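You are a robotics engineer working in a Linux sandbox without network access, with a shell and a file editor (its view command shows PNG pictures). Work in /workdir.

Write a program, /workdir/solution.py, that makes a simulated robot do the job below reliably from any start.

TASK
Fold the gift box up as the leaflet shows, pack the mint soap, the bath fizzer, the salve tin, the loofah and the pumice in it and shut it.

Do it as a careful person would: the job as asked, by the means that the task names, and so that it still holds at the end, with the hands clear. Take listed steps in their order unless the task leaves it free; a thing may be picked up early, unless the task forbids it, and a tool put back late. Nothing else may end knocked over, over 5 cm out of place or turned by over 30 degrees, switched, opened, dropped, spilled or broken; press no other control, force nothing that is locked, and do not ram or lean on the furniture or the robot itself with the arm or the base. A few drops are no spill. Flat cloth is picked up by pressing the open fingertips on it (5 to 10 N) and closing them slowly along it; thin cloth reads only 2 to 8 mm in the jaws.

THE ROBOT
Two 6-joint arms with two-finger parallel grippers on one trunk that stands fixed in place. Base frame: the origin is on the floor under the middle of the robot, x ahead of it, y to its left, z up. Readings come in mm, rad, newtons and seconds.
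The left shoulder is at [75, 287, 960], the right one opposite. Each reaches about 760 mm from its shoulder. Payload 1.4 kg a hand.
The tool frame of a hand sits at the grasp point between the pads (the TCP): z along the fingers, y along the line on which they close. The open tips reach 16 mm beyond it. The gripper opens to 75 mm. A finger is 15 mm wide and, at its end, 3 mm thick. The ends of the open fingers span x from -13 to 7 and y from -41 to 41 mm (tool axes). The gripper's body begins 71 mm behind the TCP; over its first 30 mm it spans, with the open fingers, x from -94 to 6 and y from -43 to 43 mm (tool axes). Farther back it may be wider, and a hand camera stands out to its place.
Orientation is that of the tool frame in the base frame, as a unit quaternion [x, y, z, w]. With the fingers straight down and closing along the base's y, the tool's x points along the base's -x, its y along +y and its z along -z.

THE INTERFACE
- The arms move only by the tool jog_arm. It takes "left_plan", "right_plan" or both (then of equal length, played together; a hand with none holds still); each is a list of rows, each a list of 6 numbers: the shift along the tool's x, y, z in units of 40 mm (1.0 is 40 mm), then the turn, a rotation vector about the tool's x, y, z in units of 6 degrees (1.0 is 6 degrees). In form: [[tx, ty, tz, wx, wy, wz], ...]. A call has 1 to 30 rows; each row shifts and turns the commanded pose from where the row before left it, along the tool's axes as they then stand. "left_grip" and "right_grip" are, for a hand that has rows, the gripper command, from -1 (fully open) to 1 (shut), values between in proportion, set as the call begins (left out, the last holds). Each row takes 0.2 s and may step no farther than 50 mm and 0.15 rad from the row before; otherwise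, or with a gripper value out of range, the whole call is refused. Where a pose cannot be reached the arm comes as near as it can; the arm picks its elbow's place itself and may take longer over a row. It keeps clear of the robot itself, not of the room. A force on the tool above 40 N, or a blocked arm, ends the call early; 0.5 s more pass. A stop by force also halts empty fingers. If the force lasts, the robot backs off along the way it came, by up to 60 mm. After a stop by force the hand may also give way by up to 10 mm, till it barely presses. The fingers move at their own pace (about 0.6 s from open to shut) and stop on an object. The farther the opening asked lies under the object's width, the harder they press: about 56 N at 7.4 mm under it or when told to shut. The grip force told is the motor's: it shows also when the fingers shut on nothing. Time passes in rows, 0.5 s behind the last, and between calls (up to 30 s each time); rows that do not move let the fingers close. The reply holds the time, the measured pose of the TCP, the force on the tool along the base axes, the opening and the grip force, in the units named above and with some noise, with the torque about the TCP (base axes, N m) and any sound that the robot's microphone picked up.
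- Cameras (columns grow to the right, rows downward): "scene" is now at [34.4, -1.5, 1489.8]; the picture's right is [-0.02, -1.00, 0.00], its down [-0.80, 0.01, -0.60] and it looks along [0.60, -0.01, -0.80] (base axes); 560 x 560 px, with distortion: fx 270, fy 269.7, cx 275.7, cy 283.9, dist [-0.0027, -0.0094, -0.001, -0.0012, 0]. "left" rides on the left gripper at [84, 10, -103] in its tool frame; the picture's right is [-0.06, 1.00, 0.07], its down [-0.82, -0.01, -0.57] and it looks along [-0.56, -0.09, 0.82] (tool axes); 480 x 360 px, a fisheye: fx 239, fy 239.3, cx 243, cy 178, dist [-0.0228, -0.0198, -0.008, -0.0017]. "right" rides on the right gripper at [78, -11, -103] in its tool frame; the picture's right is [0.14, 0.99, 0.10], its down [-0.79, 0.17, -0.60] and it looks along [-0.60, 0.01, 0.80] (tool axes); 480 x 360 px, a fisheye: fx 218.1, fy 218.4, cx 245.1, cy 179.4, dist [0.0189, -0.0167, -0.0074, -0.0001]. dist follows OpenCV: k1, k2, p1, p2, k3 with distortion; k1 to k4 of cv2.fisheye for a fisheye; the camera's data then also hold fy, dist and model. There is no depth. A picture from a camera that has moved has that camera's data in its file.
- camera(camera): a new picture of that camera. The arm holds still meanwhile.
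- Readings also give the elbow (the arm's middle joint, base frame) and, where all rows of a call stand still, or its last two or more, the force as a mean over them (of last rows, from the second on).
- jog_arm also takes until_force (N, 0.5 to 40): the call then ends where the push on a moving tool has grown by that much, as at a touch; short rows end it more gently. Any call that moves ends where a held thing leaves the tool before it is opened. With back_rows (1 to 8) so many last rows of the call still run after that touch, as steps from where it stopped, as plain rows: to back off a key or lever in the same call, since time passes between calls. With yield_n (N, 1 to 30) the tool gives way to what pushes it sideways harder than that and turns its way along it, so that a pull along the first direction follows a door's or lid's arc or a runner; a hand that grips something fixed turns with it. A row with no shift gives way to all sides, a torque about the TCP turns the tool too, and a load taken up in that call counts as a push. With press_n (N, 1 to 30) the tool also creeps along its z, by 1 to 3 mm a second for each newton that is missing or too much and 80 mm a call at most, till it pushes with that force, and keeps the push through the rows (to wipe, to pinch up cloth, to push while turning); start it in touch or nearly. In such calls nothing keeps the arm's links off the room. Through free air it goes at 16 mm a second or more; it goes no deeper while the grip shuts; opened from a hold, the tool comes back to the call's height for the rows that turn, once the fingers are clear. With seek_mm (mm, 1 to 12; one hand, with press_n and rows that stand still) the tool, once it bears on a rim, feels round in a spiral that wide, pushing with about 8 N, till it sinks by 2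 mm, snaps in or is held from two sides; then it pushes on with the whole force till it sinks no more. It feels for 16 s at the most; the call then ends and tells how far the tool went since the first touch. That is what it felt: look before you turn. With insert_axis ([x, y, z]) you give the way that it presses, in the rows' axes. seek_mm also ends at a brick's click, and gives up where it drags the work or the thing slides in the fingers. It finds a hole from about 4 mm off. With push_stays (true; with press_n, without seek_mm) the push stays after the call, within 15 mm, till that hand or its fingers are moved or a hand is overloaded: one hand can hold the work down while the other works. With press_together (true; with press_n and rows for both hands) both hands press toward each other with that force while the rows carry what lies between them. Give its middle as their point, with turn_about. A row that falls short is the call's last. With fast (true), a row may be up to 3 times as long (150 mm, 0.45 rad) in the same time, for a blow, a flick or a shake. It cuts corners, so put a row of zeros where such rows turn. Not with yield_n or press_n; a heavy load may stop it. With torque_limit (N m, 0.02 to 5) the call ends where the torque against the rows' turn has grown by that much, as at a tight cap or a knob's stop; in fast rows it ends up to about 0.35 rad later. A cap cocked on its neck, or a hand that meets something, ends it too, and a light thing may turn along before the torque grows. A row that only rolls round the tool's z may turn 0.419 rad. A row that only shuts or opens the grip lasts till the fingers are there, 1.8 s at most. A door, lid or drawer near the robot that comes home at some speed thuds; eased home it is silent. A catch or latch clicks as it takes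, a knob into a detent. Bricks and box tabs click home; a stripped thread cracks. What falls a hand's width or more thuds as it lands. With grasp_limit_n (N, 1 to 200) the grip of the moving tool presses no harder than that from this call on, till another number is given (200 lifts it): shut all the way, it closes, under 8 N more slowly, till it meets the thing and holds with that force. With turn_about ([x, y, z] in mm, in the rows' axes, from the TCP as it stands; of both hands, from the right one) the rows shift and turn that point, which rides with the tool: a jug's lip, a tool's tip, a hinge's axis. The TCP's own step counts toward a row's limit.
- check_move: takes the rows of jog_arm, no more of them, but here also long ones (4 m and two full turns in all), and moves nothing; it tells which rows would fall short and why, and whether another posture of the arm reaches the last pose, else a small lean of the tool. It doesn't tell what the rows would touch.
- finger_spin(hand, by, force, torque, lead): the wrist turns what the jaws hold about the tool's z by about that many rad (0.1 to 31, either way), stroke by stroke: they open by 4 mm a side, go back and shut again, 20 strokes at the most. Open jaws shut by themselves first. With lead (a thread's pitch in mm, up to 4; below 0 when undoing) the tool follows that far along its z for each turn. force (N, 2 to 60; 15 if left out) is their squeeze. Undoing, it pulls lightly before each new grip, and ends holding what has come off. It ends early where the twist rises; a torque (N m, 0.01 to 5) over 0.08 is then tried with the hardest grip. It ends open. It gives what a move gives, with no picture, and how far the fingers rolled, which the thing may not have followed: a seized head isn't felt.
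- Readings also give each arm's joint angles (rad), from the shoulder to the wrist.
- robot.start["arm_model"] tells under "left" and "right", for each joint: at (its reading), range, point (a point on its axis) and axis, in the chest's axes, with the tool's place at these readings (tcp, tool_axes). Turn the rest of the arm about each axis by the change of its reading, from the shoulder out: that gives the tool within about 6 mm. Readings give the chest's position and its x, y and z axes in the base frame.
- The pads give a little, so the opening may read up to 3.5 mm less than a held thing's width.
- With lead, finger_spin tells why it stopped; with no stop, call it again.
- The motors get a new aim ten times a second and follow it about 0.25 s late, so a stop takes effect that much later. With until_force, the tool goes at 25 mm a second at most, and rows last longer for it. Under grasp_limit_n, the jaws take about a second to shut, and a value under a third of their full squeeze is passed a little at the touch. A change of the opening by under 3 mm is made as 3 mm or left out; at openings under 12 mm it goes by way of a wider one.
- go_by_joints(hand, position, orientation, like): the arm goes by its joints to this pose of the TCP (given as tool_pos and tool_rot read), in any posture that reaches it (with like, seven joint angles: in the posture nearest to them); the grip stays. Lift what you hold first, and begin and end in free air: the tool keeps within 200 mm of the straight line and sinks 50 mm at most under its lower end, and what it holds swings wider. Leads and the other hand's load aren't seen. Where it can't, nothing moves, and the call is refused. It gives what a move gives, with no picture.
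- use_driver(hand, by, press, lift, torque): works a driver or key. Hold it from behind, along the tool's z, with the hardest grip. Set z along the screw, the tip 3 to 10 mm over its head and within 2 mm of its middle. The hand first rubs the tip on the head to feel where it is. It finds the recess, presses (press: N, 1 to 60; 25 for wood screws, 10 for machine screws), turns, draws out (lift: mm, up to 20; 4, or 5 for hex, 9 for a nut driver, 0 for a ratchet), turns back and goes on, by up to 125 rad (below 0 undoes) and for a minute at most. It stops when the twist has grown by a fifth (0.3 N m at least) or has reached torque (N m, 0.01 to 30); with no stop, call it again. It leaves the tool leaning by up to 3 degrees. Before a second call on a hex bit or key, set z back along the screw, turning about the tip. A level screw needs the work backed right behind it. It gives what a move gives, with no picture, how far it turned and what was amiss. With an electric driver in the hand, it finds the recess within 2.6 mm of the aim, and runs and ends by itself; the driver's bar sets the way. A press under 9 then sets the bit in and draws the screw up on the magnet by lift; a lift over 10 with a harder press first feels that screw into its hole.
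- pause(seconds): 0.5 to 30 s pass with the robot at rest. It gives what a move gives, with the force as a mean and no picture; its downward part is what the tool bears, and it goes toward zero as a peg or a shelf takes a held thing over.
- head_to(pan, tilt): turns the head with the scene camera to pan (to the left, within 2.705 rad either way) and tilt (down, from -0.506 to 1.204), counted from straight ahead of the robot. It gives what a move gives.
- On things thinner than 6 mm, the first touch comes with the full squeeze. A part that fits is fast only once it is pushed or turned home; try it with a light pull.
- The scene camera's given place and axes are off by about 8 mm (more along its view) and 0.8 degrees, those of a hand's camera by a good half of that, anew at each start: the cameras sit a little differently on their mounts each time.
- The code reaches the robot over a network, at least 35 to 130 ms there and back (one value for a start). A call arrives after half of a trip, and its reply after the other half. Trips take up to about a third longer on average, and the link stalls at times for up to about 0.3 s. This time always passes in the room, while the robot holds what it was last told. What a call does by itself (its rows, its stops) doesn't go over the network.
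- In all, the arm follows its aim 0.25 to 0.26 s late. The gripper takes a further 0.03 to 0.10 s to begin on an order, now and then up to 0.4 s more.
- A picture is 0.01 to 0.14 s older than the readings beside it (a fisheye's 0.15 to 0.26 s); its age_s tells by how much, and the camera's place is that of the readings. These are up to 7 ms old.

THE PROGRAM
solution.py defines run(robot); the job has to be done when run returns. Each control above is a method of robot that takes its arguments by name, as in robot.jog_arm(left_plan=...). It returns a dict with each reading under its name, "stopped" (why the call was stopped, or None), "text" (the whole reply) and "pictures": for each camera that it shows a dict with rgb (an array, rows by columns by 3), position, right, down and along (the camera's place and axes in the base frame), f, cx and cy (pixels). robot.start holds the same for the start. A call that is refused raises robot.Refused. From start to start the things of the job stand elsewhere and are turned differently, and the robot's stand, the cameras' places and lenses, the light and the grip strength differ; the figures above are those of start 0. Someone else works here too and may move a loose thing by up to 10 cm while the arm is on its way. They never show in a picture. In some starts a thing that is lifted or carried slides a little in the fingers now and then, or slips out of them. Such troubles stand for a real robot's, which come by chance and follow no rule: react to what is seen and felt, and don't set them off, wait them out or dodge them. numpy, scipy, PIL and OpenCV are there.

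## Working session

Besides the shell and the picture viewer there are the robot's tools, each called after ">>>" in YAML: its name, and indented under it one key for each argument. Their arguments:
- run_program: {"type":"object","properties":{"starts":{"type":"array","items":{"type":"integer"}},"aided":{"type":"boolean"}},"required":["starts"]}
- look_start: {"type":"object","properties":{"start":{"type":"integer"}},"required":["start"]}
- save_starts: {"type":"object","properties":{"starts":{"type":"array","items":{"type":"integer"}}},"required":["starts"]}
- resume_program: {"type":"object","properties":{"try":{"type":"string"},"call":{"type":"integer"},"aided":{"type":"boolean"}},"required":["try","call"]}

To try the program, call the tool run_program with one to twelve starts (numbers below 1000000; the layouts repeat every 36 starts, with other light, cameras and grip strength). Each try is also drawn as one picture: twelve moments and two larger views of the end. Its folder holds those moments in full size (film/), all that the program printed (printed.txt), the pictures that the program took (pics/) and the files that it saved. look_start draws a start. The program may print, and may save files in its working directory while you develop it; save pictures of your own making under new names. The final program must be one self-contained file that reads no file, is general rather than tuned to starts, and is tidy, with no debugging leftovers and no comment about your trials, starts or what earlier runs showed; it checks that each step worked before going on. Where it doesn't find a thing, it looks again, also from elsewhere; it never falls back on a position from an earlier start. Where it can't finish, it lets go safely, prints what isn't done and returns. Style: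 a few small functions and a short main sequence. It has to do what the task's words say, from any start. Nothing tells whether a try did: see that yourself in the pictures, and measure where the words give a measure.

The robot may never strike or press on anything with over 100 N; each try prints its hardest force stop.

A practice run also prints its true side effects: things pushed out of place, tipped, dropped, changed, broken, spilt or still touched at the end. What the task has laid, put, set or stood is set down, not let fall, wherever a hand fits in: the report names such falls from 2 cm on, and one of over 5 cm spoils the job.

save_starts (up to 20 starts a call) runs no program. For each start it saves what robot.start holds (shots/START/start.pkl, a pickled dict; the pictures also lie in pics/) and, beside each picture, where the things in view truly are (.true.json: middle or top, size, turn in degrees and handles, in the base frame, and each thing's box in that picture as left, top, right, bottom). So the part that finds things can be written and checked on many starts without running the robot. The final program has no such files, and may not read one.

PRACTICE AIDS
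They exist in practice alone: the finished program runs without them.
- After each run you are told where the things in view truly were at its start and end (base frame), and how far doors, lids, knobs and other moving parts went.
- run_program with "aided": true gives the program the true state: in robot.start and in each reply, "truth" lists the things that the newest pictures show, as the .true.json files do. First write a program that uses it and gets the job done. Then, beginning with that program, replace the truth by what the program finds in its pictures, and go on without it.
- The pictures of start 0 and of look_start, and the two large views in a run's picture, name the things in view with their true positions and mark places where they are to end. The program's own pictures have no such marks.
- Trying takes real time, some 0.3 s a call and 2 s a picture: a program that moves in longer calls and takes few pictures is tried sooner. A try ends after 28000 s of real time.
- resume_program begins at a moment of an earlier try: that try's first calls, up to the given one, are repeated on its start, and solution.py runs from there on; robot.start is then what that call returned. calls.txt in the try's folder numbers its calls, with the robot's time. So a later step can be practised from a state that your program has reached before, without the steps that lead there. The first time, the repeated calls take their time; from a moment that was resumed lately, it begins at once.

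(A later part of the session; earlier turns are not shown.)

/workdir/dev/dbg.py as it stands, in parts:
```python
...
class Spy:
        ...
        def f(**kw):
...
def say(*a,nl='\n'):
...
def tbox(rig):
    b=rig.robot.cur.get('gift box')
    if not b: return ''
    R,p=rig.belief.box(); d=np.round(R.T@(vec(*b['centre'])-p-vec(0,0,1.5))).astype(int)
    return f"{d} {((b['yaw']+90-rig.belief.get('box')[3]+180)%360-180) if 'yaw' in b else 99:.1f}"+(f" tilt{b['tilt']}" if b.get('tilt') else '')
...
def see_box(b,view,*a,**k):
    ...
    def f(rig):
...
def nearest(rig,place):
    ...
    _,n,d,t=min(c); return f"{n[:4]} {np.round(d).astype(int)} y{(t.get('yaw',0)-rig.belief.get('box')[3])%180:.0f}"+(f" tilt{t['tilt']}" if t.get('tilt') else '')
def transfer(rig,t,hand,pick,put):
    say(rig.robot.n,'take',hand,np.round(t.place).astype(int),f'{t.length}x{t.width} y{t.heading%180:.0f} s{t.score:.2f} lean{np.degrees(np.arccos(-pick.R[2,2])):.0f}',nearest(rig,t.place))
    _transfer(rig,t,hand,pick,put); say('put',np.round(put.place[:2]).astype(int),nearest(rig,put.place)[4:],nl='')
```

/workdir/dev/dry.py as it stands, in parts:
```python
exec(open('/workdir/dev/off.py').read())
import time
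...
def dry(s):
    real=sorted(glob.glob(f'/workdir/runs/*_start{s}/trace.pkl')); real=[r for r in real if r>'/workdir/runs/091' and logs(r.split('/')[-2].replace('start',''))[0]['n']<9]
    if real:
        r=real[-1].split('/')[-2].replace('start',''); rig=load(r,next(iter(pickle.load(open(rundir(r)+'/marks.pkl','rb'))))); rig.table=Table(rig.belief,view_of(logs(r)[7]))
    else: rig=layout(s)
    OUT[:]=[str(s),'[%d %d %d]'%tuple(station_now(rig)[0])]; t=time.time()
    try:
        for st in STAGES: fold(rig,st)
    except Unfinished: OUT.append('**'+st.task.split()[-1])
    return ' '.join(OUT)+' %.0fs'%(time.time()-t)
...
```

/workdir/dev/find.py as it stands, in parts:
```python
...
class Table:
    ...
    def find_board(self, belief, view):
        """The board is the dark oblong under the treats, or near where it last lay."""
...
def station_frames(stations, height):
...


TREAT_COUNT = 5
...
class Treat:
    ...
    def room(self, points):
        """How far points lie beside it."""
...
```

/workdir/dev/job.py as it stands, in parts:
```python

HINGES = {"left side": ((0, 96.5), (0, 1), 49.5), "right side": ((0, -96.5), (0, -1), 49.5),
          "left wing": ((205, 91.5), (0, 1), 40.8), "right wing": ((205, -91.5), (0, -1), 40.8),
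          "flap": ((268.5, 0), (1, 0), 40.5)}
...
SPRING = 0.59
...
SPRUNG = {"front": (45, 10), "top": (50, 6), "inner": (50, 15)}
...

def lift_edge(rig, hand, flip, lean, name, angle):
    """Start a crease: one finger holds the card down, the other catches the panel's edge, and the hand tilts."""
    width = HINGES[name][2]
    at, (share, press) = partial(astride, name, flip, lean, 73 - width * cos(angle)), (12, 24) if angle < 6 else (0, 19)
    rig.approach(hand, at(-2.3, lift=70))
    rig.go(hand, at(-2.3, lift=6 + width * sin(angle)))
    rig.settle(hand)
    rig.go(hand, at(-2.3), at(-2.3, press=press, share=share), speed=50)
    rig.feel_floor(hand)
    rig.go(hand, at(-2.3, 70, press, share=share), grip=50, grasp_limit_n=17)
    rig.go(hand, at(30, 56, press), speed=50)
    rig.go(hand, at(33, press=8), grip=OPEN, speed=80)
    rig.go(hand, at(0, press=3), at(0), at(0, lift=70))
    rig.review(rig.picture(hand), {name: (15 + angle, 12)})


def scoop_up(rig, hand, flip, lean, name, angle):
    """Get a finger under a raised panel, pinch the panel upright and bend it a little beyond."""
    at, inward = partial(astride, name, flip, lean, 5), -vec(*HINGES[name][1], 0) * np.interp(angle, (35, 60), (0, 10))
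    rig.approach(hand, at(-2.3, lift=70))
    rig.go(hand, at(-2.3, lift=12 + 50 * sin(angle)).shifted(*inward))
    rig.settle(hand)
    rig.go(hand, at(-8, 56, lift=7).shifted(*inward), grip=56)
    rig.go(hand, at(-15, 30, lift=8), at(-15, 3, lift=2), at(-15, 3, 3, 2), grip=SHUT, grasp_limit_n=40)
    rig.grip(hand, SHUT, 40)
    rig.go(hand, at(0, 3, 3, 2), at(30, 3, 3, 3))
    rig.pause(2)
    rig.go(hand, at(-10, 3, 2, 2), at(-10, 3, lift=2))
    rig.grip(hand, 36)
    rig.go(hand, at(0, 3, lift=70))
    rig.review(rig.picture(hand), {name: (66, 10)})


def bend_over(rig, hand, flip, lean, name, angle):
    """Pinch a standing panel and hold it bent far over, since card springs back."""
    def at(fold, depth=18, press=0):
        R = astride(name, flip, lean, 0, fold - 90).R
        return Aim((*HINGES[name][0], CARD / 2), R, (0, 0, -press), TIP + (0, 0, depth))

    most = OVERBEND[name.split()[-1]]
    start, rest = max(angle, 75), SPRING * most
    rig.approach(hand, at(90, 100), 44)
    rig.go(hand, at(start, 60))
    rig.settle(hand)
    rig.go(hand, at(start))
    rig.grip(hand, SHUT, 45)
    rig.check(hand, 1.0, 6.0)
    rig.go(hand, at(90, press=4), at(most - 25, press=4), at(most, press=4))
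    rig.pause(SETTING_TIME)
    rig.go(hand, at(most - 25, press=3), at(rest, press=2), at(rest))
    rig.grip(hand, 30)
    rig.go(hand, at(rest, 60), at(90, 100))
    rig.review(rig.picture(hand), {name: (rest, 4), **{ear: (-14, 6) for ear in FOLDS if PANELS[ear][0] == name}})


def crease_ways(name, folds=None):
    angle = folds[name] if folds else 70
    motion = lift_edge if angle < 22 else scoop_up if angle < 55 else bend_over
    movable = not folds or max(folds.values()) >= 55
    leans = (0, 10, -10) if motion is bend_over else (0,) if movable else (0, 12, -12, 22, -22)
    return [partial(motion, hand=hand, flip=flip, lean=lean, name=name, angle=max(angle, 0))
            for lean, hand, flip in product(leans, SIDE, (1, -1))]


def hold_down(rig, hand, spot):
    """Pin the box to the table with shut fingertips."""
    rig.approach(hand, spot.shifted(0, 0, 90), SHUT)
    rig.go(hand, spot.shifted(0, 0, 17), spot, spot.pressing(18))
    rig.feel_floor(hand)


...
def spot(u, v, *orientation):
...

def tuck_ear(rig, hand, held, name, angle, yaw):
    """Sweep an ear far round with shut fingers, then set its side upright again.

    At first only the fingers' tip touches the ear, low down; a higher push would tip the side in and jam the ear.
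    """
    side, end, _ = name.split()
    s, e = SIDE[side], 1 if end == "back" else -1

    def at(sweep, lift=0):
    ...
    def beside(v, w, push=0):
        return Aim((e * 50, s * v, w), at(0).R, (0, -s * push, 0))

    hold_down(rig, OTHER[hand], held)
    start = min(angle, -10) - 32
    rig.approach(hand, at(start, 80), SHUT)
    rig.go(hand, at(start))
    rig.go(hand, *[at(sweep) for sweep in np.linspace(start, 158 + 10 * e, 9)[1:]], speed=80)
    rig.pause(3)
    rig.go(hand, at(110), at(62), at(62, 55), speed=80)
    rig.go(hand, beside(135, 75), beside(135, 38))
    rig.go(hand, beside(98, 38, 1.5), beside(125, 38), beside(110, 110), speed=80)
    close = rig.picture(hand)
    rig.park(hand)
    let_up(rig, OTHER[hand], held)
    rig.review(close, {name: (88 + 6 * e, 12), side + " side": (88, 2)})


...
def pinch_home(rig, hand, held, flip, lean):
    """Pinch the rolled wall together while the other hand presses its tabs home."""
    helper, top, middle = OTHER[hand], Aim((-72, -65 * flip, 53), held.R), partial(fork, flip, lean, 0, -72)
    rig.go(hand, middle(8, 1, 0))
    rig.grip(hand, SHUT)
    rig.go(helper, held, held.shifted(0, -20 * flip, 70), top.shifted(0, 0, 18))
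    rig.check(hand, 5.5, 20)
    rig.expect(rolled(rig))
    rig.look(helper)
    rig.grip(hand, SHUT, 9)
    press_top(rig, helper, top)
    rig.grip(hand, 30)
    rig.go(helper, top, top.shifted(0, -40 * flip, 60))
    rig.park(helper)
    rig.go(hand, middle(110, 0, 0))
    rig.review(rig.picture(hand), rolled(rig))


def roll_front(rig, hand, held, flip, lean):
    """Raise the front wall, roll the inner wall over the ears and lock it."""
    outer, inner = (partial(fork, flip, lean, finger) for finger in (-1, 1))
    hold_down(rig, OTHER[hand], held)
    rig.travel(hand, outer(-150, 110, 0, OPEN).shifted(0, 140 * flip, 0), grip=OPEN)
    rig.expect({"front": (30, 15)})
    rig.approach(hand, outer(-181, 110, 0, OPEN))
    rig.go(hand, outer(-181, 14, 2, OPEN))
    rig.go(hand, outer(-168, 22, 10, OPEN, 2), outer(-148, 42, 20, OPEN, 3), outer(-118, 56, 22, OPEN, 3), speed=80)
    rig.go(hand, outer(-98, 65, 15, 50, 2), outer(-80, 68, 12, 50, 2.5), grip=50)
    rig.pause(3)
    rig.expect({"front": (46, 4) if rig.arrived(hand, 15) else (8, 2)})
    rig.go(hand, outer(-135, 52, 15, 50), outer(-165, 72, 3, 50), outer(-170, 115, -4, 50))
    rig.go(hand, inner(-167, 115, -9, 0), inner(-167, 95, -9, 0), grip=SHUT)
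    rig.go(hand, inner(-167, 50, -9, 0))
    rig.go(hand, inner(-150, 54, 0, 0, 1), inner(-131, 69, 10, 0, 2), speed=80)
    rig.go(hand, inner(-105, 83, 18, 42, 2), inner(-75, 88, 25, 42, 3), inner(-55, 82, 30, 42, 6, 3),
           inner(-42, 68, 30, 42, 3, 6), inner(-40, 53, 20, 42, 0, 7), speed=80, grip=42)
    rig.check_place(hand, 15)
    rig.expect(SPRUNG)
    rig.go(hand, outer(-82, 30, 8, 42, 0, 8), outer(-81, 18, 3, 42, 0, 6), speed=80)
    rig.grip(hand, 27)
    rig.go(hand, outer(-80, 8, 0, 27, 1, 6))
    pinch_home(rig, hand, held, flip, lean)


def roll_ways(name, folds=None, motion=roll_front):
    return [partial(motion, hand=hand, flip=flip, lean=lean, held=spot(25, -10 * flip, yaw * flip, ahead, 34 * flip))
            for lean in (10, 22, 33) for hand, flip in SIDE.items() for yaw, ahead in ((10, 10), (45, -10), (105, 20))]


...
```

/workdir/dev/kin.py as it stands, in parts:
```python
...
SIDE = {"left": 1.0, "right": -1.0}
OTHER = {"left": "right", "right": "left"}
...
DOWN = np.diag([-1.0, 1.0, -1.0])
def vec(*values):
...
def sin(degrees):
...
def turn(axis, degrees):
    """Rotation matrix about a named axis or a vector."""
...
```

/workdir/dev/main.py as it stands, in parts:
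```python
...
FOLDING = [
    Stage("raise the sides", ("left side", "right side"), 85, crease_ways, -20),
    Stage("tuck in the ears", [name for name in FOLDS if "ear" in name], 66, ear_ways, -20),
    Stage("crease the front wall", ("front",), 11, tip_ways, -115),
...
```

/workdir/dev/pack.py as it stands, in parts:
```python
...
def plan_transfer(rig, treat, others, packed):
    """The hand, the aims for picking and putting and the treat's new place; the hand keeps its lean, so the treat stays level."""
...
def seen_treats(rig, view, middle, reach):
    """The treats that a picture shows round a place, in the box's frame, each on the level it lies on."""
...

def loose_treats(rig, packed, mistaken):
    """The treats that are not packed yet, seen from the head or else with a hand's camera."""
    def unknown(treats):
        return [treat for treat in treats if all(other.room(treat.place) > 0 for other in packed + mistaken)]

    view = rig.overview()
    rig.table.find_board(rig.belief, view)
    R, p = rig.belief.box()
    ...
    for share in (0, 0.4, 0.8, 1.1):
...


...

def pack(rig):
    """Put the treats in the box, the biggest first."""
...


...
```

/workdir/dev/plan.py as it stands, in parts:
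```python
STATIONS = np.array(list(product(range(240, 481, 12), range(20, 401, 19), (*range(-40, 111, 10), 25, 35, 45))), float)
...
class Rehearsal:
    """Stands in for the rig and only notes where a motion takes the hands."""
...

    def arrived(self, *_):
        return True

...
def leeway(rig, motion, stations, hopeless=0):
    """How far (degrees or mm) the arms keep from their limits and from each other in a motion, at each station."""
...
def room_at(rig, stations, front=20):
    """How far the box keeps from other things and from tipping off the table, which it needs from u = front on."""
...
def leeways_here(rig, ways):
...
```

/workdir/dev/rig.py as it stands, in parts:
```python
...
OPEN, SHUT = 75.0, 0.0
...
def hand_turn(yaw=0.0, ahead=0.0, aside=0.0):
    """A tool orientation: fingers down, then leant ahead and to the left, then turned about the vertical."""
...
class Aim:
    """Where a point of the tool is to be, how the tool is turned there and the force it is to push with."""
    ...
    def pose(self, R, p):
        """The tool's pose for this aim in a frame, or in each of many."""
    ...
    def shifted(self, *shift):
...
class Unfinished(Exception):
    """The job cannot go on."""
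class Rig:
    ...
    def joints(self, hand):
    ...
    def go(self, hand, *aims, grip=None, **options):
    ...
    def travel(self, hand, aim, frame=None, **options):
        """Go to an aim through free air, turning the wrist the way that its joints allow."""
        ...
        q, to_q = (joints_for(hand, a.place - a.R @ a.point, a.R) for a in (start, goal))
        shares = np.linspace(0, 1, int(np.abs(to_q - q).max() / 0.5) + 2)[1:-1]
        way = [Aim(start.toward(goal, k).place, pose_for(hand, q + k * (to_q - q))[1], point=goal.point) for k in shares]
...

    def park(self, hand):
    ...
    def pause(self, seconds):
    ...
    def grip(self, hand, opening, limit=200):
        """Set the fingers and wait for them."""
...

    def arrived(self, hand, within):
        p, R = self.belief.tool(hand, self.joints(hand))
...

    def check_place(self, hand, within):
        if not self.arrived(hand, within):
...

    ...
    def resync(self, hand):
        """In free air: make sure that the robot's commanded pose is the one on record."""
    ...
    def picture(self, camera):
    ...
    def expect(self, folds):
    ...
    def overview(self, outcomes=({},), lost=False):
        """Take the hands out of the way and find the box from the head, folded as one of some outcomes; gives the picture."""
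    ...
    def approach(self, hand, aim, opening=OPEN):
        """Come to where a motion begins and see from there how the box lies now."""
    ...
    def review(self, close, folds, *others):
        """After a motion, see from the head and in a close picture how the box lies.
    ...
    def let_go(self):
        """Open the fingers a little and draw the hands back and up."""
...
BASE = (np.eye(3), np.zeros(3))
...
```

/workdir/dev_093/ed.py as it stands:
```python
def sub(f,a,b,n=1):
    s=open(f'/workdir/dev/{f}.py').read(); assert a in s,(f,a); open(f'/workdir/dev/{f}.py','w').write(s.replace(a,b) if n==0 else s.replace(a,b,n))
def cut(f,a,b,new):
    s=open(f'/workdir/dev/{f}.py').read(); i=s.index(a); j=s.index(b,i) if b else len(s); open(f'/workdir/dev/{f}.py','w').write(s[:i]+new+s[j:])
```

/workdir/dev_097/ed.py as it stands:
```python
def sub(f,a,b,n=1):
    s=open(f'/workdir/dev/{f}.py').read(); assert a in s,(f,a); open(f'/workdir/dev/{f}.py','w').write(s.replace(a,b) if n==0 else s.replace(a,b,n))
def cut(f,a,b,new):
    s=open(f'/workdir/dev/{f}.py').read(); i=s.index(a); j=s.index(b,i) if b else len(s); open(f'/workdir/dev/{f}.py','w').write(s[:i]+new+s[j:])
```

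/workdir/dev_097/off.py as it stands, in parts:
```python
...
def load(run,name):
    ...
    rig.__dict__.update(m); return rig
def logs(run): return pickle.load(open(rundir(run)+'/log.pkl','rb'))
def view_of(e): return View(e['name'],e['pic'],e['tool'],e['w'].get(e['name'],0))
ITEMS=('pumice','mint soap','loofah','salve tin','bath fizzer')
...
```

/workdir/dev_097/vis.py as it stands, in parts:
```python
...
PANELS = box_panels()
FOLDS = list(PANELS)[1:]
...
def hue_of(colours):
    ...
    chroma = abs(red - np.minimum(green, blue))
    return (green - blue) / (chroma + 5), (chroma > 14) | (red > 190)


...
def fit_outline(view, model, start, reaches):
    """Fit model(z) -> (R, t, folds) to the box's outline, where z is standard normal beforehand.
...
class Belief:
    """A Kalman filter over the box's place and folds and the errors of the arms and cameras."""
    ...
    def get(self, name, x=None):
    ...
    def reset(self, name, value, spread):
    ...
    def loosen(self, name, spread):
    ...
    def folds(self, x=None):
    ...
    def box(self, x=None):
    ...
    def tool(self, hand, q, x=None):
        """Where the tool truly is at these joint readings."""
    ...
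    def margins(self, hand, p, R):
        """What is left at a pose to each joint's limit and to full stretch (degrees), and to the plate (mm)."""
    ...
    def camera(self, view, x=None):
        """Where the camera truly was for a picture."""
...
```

```bash
cd /workdir && cat > /tmp/h7.py <<'E'
exec(open('/workdir/dev/off.py').read())
I=lambda v:','.join('%.0f'%x for x in np.round(v)+0.0)
for d in sorted(glob.glob('/workdir/runs/*')):
    if int(d.split('/')[-1][:3])<int(sys.argv[1]) or not os.path.exists(d+'/trace.pkl'): continue
    T=pickle.load(open(d+'/trace.pkl','rb')); o=[]; p=[]
    for a,e,b in zip(T,T[1:],T[2:]):
        if e['at'][0]=='bend_over' and 'at(90, press' in e['at'][1] and abs(e['aim'][0])<9:
            k,ot=('left side','right side')[::1 if e['aim'][1]>0 else -1]
            if a['folds'].get(ot,0)>50: o.append('%s F%.0f %.0f o%.0f>%.0f'%(I(e['pos']-e['aim']),e['F'][2],e['folds'][k],a['folds'][ot],b['folds'][ot]))
        if e['at'][0]=='tuck_ear' and 'linspace' in e['at'][1]:
            k=('left' if e['aim'][1]>0 else 'right')+(' back' if e['aim'][0]>0 else ' front')+' ear'
            p.append('%s%.0f:%.0f'%(k.split()[1][0],np.linalg.norm(e['pos']-e['aim']),b['folds'][k]))
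    print(d.split('/')[-1].replace('start',''),' | '.join(o),'#',*p)
E
python3 /tmp/h7.py 96
```

```text
096_2 -1,5,1 F8 143 o87>87 # f9:86 b6:92 b4:93 f8:90
096_34 5,2,5 F10 144 o88>87 # f9:90 f7:88 b3:92 b6:91
096_4 0,4,4 F11 144 o88>88 # f13:78 b5:91 b9:91 f7:88
096_8 1,6,3 F10 144 o88>88 # f16:81 b5:91 f10:87 b6:89
097_10 -1,4,3 F10 144 o87>87 # f10:87 b5:91 b8:91 f9:87
097_13 1,3,4 F11 143 o87>87 # f13:80 b4:91 f7:87 b5:95
097_15 2,-5,5 F10 143 o64>64 | -4,4,4 F9 143 o88>88 # f13:79 b4:95 b7:90 f8:87
097_5 1,1,6 F13 144 o67>67 | -1,0,4 F14 144 o90>90 # b5:93 f13:84 b16:82 f7:94
098_16 1,3,3 F10 144 o87>87 # f9:88 b5:92 f8:91 b5:95
098_18 1,11,7 F10 143 o88>89 # f6:91 f9:89 b5:93 b3:94
098_19 0,4,2 F10 144 o88>88 # f12:87 b4:90 b11:89 f5:91
098_4 -1,-4,5 F10 143 o66>63 | 0,2,4 F10 144 o88>88 # f11:86 b5:90 b9:91 f7:88
098_5 -2,3,8 F12 145 o89>89 # f11:85 b9:88 b12:92 f6:94
098_9 0,6,2 F13 144 o88>87 # f13:83 b6:90 b11:93 f7:89
099_16 1,4,3 F11 144 o88>88 # f9:89 b5:93 f9:91 b7:95
099_18 1,11,8 F9 143 o88>89 # f5:92 f8:90 b4:91 b4:92
099_20 -1,0,0 F13 146 o62>62 | 0,-5,4 F10 144 o88>88 # f12:81 b3:92 b10:92 f5:92
099_21 0,-4,5 F14 144 o66>66 | 5,9,7 F11 143 o89>76 # f29:59 b4:93 b12:92 f8:85
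099_23 1,-4,5 F14 144 o88>88 # f16:79 b5:96 b11:90 f5:92
099_5 -2,4,9 F14 145 o90>90 # f12:85 b3:92 b16:86 f6:94
```

```bash
cd /workdir && cat > /tmp/h8.py <<'E'
exec(open('/workdir/dev/off.py').read())
for d in sorted(glob.glob('/workdir/runs/*')):
    if int(d.split('/')[-1][:3])<96 or not os.path.exists(d+'/trace.pkl'): continue
    L=pickle.load(open(d+'/log.pkl','rb')); out=[]
    for m in re.finditer(r'\n(\d+) bend \w (?:-?\d+ )?([lr])s',open(d+'/log.txt').read()):
        i=next((i for i,e in enumerate(L) if e['n']>int(m[1]) and e['where'][-1]=='bend_over'),None)
        if i is None: continue
        me,ot=('left side','right side')[::1 if m[2]=='l' else -1]; B=Belief(); B.mean,B.cov=(x.copy() for x in L[i]['before'])
        if B.folds()[ot]<80: continue
        B.loosen(ot,7)
        for k in FOLDS:
            if 'ear' in k: B.loosen(k,3)
        s=B.see_box(view_of(L[i])); out.append('%.0f/%.0f(%.0f%%)'%(L[i+1]['T']['gift box '+ot]['now'],B.folds()[ot],100*s))
    print(d.split('/')[-1].replace('start',''),*out,end=' | ')
E
OMP_NUM_THREADS=1 python3 /tmp/h8.py; dev/W 99_18:8 99_18:25 99_18:64 99_18:85
```

```text
096_2 87/90(97%) | 096_34 87/88(91%) | 096_4 88/88(93%) | 096_8 88/87(99%) | 097_10 87/88(91%) | 097_13 87/88(97%) | 097_15 88/86(94%) | 097_5 90/89(96%) | 098_16 87/87(94%) | 098_18 89/90(68%) | 098_19 88/87(99%) | 098_4 88/91(98%) | 098_5 89/94(86%) | 098_9 87/86(100%) | 099_16 88/86(95%) | 099_18 89/91(67%) | 099_20 88/93(74%) | 099_21 76/77(100%) | 099_23 88/91(94%) | 099_5 90/93(86%) | 
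```

View /tmp/a.png

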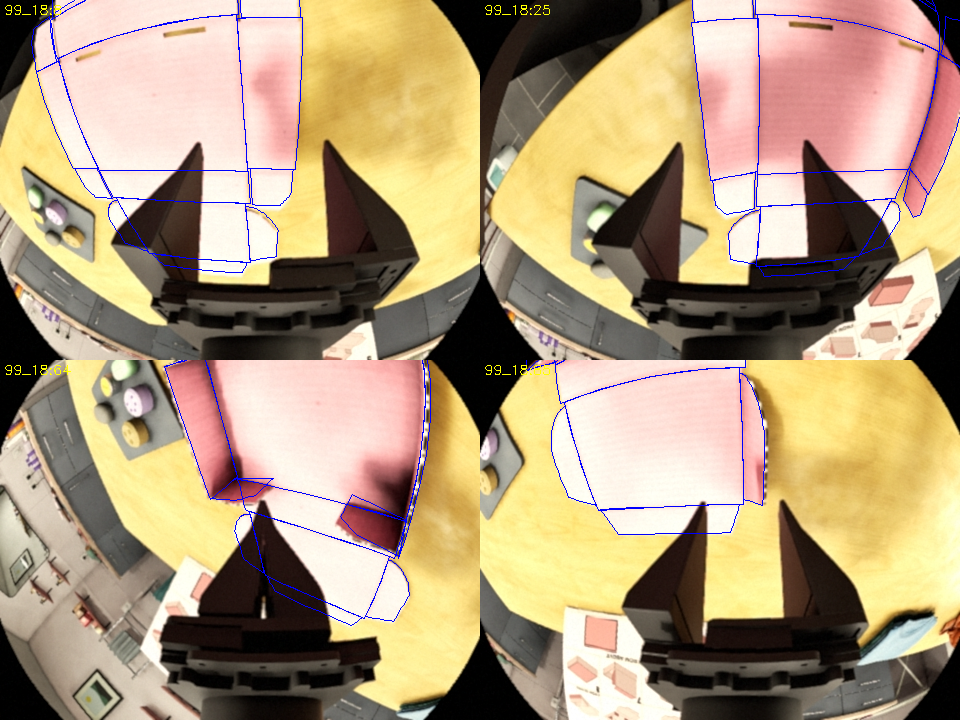

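```bash
cd /workdir && cat > /tmp/h9.py <<'E'
exec(open('/workdir/dev/off.py').read())
def mk(k,t):
    def f(colours):
        red, green, blue = np.moveaxis(colours, -1, 0)
        chroma = abs(red - np.minimum(green, blue))
        return (green - blue) / (chroma + 5 + k*np.maximum(green-t,0)), (chroma > 14) | (red > 190)
    return f
V=[(0,0),(.3,180),(.6,180),(1,180),(1,200)]
def job(d):
    global hue_of
    L=pickle.load(open(d+'/log.pkl','rb')); R={}
    for e in L[3::7]:
        if 'after' not in e: continue
        r=[]
        for v in V:
            hue_of=mk(*v); B=Belief(); B.mean=e['after'].copy(); vw=view_of(e); (cR,cp),(bR,bp)=B.camera(vw),B.box(); F=B.folds()
            r.append(fit_outline(vw,lambda z:(cR.T@bR,cR.T@(bp+z-cp),F),np.zeros(3),(5,3))[2])
        R.setdefault(e['name']=='scene',[]).append(r)
    return d.split('/')[-1].replace('start','')+' '+' | '.join(' '.join('%.0f'%x for x in 100*np.mean(R[k],0)) for k in (False,True))
from multiprocessing import Pool
D={d.split('start')[-1]:d for d in sorted(glob.glob('/workdir/runs/09[4-9]*')) if os.path.exists(d+'/log.pkl') and len(glob.glob(d+'/pics/*png'))>60}
with Pool(2) as p: print('\n'.join(p.map(job,list(D.values()),1)))
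E
OMP_NUM_THREADS=1 python3 /tmp/h9.py; python3 -c "
exec(open('/workdir/dev/off.py').read())
v=view_of(logs('99_18')[85]); print(v.rgb[170:182:1,190].astype(int).tolist()); print(v.rgb[80,66:78].astype(int).tolist())"
```

```text
096_2 96 95 95 95 95 | 87 87 87 87 87
096_34 92 93 94 93 93 | 94 94 93 93 93
098_4 90 90 90 90 90 | 90 90 90 90 90
094_6 90 90 90 90 90 | 55 63 63 60 62
096_8 95 95 94 94 94 | 92 92 92 92 92
097_10 94 97 97 97 97 | 96 96 96 96 96
097_13 89 89 88 87 88 | 95 96 95 95 96
097_15 92 92 92 93 92 | 96 95 95 95 95
099_5 88 88 88 88 88 | 74 73 74 75 74
099_16 95 95 95 96 95 | 78 86 89 91 87
099_18 78 88 92 92 92 | 82 83 83 83 83
098_19 98 97 97 96 97 | 88 88 87 87 88
098_9 93 92 92 92 92 | 93 93 93 92 93
099_20 94 94 94 94 94 | 83 83 83 83 83
099_21 92 92 92 92 92 | 94 94 94 94 94
099_23 95 96 96 96 95 | 85 84 85 84 84
[[254, 253, 243], [254, 254, 242], [255, 255, 241], [255, 254, 226], [255, 250, 201], [255, 244, 169], [255, 240, 148], [255, 237, 135], [254, 232, 127], [255, 231, 126], [255, 231, 127], [255, 230, 131]]
[[255, 235, 141], [255, 236, 142], [255, 236, 143], [253, 231, 142], [253, 231, 151], [253, 235, 175], [255, 247, 211], [255, 250, 231], [251, 250, 236], [253, 252, 242], [253, 252, 243], [253, 253, 243]]
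```

```bash
cd /workdir && dev/T 99_20 655-662; python3 - <<'E'
exec(open('/workdir/dev/off.py').read())
L=logs('99_20')
for i,e in enumerate(L):
    if 655<e['n']<800 and (e['name']=='scene' or e['n']<690 or e['n']>755):
        b=e['T']['gift box']; R=turn('z',b['yaw']+90); print(i,e['n'],e['name'][0],[(k[:2],*(R.T@(vec(*t['centre'])-b['centre'])).round().astype(int).tolist()) for k,t in e['T'].items() if k in ITEMS and (k=='pumice' or e['n']>755 and e['name']=='scene')])
E
```

```text
655 r -297,-84,80 d -1,1,-3 F 0,-1,-2 w42  [2 1 0] 0.0
656 r -25,-48,80 d -1,0,0 F -6,3,0 w42  
659 r -25,-48,44 d 1,0,4 F 6,-4,0 w40  [0 3 0] 0.2
662 r -26,-47,148 d 27,-14,12 F -6,3,-2 w33  
109 658 r [('pu', -27, -50, 76)]
110 666 s [('pu', -21, -56, 13)]
111 670 r [('pu', -21, -56, 13)]
112 679 r [('pu', -21, -56, 13)]
113 689 s [('pu', -21, -56, 13)]
116 712 s [('pu', -21, -56, 13)]
119 735 s [('pu', -21, -56, 13)]
122 758 s [('mi', -25, -48, 35), ('ba', 38, -47, 12), ('sa', 31, 17, 11), ('lo', -25, 51, 13), ('pu', -21, -56, 13)]
123 761 r [('pu', -21, -56, 13)]
124 765 r [('pu', -21, -56, 13)]
125 776 s [('mi', -18, -53, 35), ('ba', 38, -47, 12), ('sa', 31, 17, 11), ('lo', -25, 51, 13), ('pu', -21, -56, 13)]
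126 780 r [('pu', -21, -56, 13)]
127 790 r [('pu', -6, 26, 72)]
```

```bash
cd /workdir && python3 - <<'E'
exec(open('dev/ed.py').read())
sub('vis','''    return (green - blue) / (chroma + 5), (chroma > 14) | (red > 190)''','''    glare = 0.6 * np.maximum(green - 180, 0)
    return (green - blue) / (chroma + 5 + glare), (chroma > 14) | (red > 190)''')
cut('rig','    def arrived','    def check_place','''    def lag(self, hand):
        """What is left of a hand's way to its aim, in the box's axes."""
        p, R = self.belief.tool(hand, self.joints(hand))
        return (self.aim[hand].place - p - R @ self.aim[hand].point) @ self.belief.box()[0]

    def arrived(self, hand, within):
        return np.linalg.norm(self.lag(hand)) < within

''')
sub('plan','''    def arrived(self, *_):''','''    def lag(self, _):
        return np.zeros(3)

    def arrived(self, *_):''')
cut('job','def roll_front','def roll_ways','''def raise_front(rig, hand, outer):
    """Catch the long front panel under its edge and hold it upright for a while; it springs back about half way."""
    rig.go(hand, outer(-181, 14, 2, OPEN))
    rig.go(hand, outer(-166, 27, 10, OPEN, 1), outer(-145, 51, 20, OPEN, 2), outer(-120, 68, 22, OPEN, 2), speed=80)
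    rig.go(hand, outer(-99, 76, 15, 50, 2), outer(-80, 78, 12, 50, 2.5), grip=50)
    rig.expect({"front": (46, 4) if rig.arrived(hand, 15) else (15, 8)})
    rig.check_place(hand, 15)
    rig.pause(3)
    rig.go(hand, outer(-138, 58, 15, 50), outer(-165, 72, 0, 50), outer(-170, 115, -4, 50))


def turn_inner_wall(rig, hand, inner):
    """Push the front panel upright again and on by its edge, as hard as it takes to fold the inner wall over."""
    rig.go(hand, inner(-167, 115, -9, 0), inner(-167, 95, -9, 0), grip=SHUT)
    rig.go(hand, inner(-167, 54, -9, 0))
    rig.go(hand, inner(-150, 56, 0, 0, 1), inner(-131, 70, 10, 0, 1.5), speed=80)
    rig.go(hand, inner(-105, 83, 18, 42, 2), inner(-75, 90, 24, 42, 4), speed=80, grip=42)
    for push in (5, 7.5, 10):
        rig.go(hand, inner(-60, 87, 27, 42, push), speed=60)
        if rig.lag(hand)[0] < 7:
            break
    rig.go(hand, inner(-52, 80, 30, 42, push, 0.5 * push), inner(-42, 68, 30, 42, 0.5 * push, push),
           inner(-40, 53, 20, 42, 0, push + 2), speed=80)
    rig.check_place(hand, 15)
    rig.expect(SPRUNG)


def roll_front(rig, hand, held, flip, lean):
    """Raise the front wall, roll the inner wall over the ears and lock it."""
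    outer, inner = (partial(fork, flip, lean, finger) for finger in (-1, 1))
    hold_down(rig, OTHER[hand], held)
    rig.travel(hand, outer(-150, 110, 0, OPEN).shifted(0, 140 * flip, 0), grip=OPEN)
    rig.expect({"front": (30, 15)})
    rig.approach(hand, outer(-181, 110, 0, OPEN))
    raise_front(rig, hand, outer)
    turn_inner_wall(rig, hand, inner)
    rig.go(hand, outer(-82, 30, 8, 42, 0, 8), outer(-81, 18, 3, 42, 0, 6), speed=80)
    rig.grip(hand, 27)
    rig.go(hand, outer(-80, 8, 0, 27, 1, 6))
    pinch_home(rig, hand, held, flip, lean)


''')
sub('job','''    rig.pause(3)
    rig.go(hand, at(110), at(62)''','''    rig.pause(3)
    likely = 88 + 4 * e if rig.arrived(hand, 21) else 55
    rig.go(hand, at(110), at(62)''')
sub('job','{name: (88 + 6 * e, 12), side','{name: (likely, 12), side')
sub('main','name], 66, ear_ways','name], 72, ear_ways')
sub('main','"right side"), 85,','"right side"), 82,')
sub('job','''    rig.review(rig.picture(hand), {name: (rest, 4), **{ear: (-14, 6) for ear in FOLDS if PANELS[ear][0] == name}})''','''    ears = {ear: (-14, 6) for ear in FOLDS if PANELS[ear][0] in (name, *brushed)}
    rig.review(rig.picture(hand), {**dict.fromkeys(brushed, (88, 7)), name: (rest, 3), **ears})''')
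sub('job','''def bend_over(rig, hand, flip, lean, name, angle):
    """Pinch a standing panel and hold it bent far over, since card springs back."""''','''def bend_over(rig, hand, flip, lean, name, folds):
    """Pinch a standing panel and hold it bent far over, since card springs back; the hand may brush the wall opposite."""''')
sub('job','''    start, rest = max(angle, 75), SPRING * most
''','''    start, rest = max(folds[name], 75), SPRING * most
    brushed = [wall for wall, angle in folds.items() if "side" in name and "side" in wall and angle > 80]
''')
sub('job','def lift_edge(rig, hand, flip, lean, name, angle):','def lift_edge(rig, hand, flip, lean, name, folds):')
sub('job','    width = HINGES[name][2]\n','    width, angle = HINGES[name][2], max(folds[name], 0)\n')
sub('job','def scoop_up(rig, hand, flip, lean, name, angle):','def scoop_up(rig, hand, flip, lean, name, folds):')
sub('job','np.interp(angle, (35, 60), (0, 10))','np.interp(folds[name], (35, 60), (0, 10))')
sub('job','lift=12 + 50 * sin(angle)','lift=12 + 50 * sin(folds[name])')
cut('job','def crease_ways','def hold_down','''def crease_ways(name, folds=None):
    folds = folds or {name: 70}
    motion = lift_edge if folds[name] < 22 else scoop_up if folds[name] < 55 else bend_over
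    movable = max(folds.values()) >= 55
    leans = (0, 10, -10) if motion is bend_over else (0,) if movable else (0, 12, -12, 22, -22)
    return [partial(motion, hand=hand, flip=flip, lean=lean, name=name, folds=folds) for lean, hand, flip in product(leans, SIDE, (1, -1))]


''')
cut('pack','def loose_treats','def transfer','''def unknown(treats, known, inside=False):
    """Those of some treats, inside or else outside the box, that are none of the known ones."""
    return [treat for treat in treats if all(other.room(treat.place) > 0 for other in known)
            and (abs(treat.place[:2]) < PANELS["floor"][3][1]).all() == inside]


def loose_treats(rig, mistaken):
    """The treats outside the box, seen from the head or else with a hand's camera."""
    view = rig.overview()
    rig.table.find_board(rig.belief, view)
    R, p = rig.belief.box()
    board = R.T @ (vec(*rig.table.board[:2], p[2]) - p)
    treats = [treat for treat in unknown(seen_treats(rig, view, 0.6 * board, 380), mistaken) if treat.score > 0.62]
    for share in (0, 0.4, 0.8, 1.1):
        if not treats:
            rig.travel("right", Aim(p + R @ (share * board) + (40, 0, 150), DOWN), BASE, grip=OPEN)
            treats = unknown(seen_treats(rig, rig.picture("right"), share * board, 150), mistaken)
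    return treats[:TREAT_COUNT - len(rig.packed)]


def look_into(rig, yaw):
    rig.approach("right", Aim((15, 0, 100), hand_turn(yaw, 12)))


def pack_ways():
    return [partial(look_into, yaw=yaw) for yaw in (-30, 0, 30, 60)]


def slipped_in(rig):
    """The treats that lie in the box without having been set down there."""
    pack_ways()[leeways_here(rig, pack_ways()).argmax()](rig)
    return unknown(seen_treats(rig, rig.picture("right"), np.zeros(3), 85), rig.packed, inside=True)


''')
cut('pack','def pack(rig)',None,'''def fetch(rig, treat, others):
    """Look at a treat closely and, if it is one, put it in the box; tells whether it was."""
    hand, pick, _, _ = plan_transfer(rig, treat, others, rig.packed)
    rig.park(OTHER[hand])
    rig.travel(hand, pick.shifted(0, 0, 80), grip=OPEN, speed=220, grasp_limit_n=200)
    rig.resync(hand)
    near = seen_treats(rig, rig.picture(hand), treat.place, 22)
    if near:
        *way, laid = plan_transfer(rig, near[0], others, rig.packed)
        transfer(rig, near[0], *way)
        rig.packed.append(laid)
    return bool(near)


def pack(rig):
    """Put the treats in the box, the biggest first; one that is missing after a slip is looked for in the box."""
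    mistaken, slips = [], 0
    for _ in range(4 * TREAT_COUNT):
        try:
            treats = sorted(loose_treats(rig, mistaken), key=lambda treat: -treat.length)
            if slips and len(treats) + len(rig.packed) < TREAT_COUNT:
                found = slipped_in(rig)[:1]
                rig.packed += found
                slips -= len(found)
            if not treats:
                mistaken.clear()
            elif not fetch(rig, treats[0], treats[1:]):
                mistaken.append(treats[0])
        except Stopped:
            slips += 1
            rig.let_go()
        if len(rig.packed) == TREAT_COUNT:
            return
    raise Unfinished(f"only {len(rig.packed)} of the {TREAT_COUNT} treats are in the box")
''')
E
cat > /tmp/t5.py <<'E'
exec(open('/workdir/dev/off.py').read())
rig=load('99_5','370'); rig.belief.reset('front',20,0); rig.table.clear+=20
st=STATIONS[room_at(rig,STATIONS,-72)>0]; st=st[(st[:,2]>10)&(st[:,2]<70)&(st[:,1]<300)]
for lean in (22,33,38,42):
    W=[partial(roll_front,hand='right',flip=-1,lean=lean,held=spot(25,10,-y,a,-34)) for y,a in ((10,10),(45,-10),(105,20))]
    l=np.array([leeway(rig,w,st,-15) for w in W]); k,j=np.unravel_index(l.argmax(),l.shape); R,p=station_frames(st[j:j+1],738)
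    sc=Rehearsal(W[k]).scenes; m=[(rig.belief.margins(h,*a.pose(R[0],p[0])),h,a.place) for b,s in zip(sc,sc[1:]) for h,a in s.items() if a is not b.get(h)]
    print(lean,k,st[j],l.max().round(),room_at(rig,st[j:j+1],-72),[(int(x.min()),int(x.argmin()),h[0],pl.astype(int).tolist()) for x,h,pl in sorted(m,key=lambda t:t[0].min())[:3]])
E
python3 /tmp/t5.py
```

```text
Traceback (most recent call last):
  File "/tmp/t5.py", line 2, in <module>
    rig=load('99_5','370'); rig.belief.reset('front',20,0); rig.table.clear+=20
  File "<string>", line 12, in load
KeyError: '370'
```

```bash
cd /workdir; grep -c "def slipped_in\|def fetch" dev/pack.py; grep -c "def raise_front" dev/job.py; sed -i "s/'99_5','370'/'99_5','369'/" /tmp/t5.py; python3 /tmp/t5.py
```

```text
2
1
22 2 [336. 229.  45.] -3.0 [2.] [(-3, 20, 'l', [-72, 105, 113]), (10, 29, 'r', [-105, -45, 83]), (10, 12, 'r', [-72, -45, 110])]
33 2 [324. 210.  35.] -1.0 [4.] [(-1, 29, 'r', [-166, -45, 27]), (-1, 29, 'r', [-145, -45, 51]), (0, 29, 'r', [-181, -45, 14])]
38 2 [324. 210.  35.] 5.0 [4.] [(4, 29, 'r', [-145, -45, 51]), (4, 29, 'r', [-166, -45, 27]), (6, 29, 'r', [-181, -45, 14])]
42 2 [324. 210.  35.] 9.0 [4.] [(9, 29, 'r', [-145, -45, 51]), (9, 29, 'r', [-166, -45, 27]), (11, 29, 'r', [-150, -45, 56])]
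```

```bash
cd /workdir && python3 - <<'E'
exec(open('dev/ed.py').read())
sub('job','top.shifted(0, -40 * flip, 60))','top.shifted(15, -35 * flip, 60))')
sub('job','for lean in (10, 22, 33)','for lean in (10, 20, 27, 33)')
sub('dbg',"def transfer(rig,t,hand,pick,put):","_si=slipped_in\ndef slipped_in(rig):\n    r=_si(rig); say('slipped',[(np.round(t.place[:2]).astype(int),round(t.score,2),nearest(rig,t.place)) for t in r]); return r\ndef transfer(rig,t,hand,pick,put):")
E
sed -i 's/for lean in (22,33,38,42)/for lean in (20,27)/' /tmp/t5.py; python3 /tmp/t5.py; python3 dev/mk.py e1
```

```text
20 2 [336. 229.  45.] 7.0 [2.] [(7, 29, 'r', [-105, -45, 83]), (8, 12, 'r', [-72, -45, 110]), (10, 20, 'l', [-57, 100, 113])]
27 2 [336. 229.  45.] 11.0 [2.] [(10, 20, 'l', [-57, 100, 113]), (13, 9, 'r', [-72, -45, 110]), (14, 9, 'r', [-150, -185, 110])]
```

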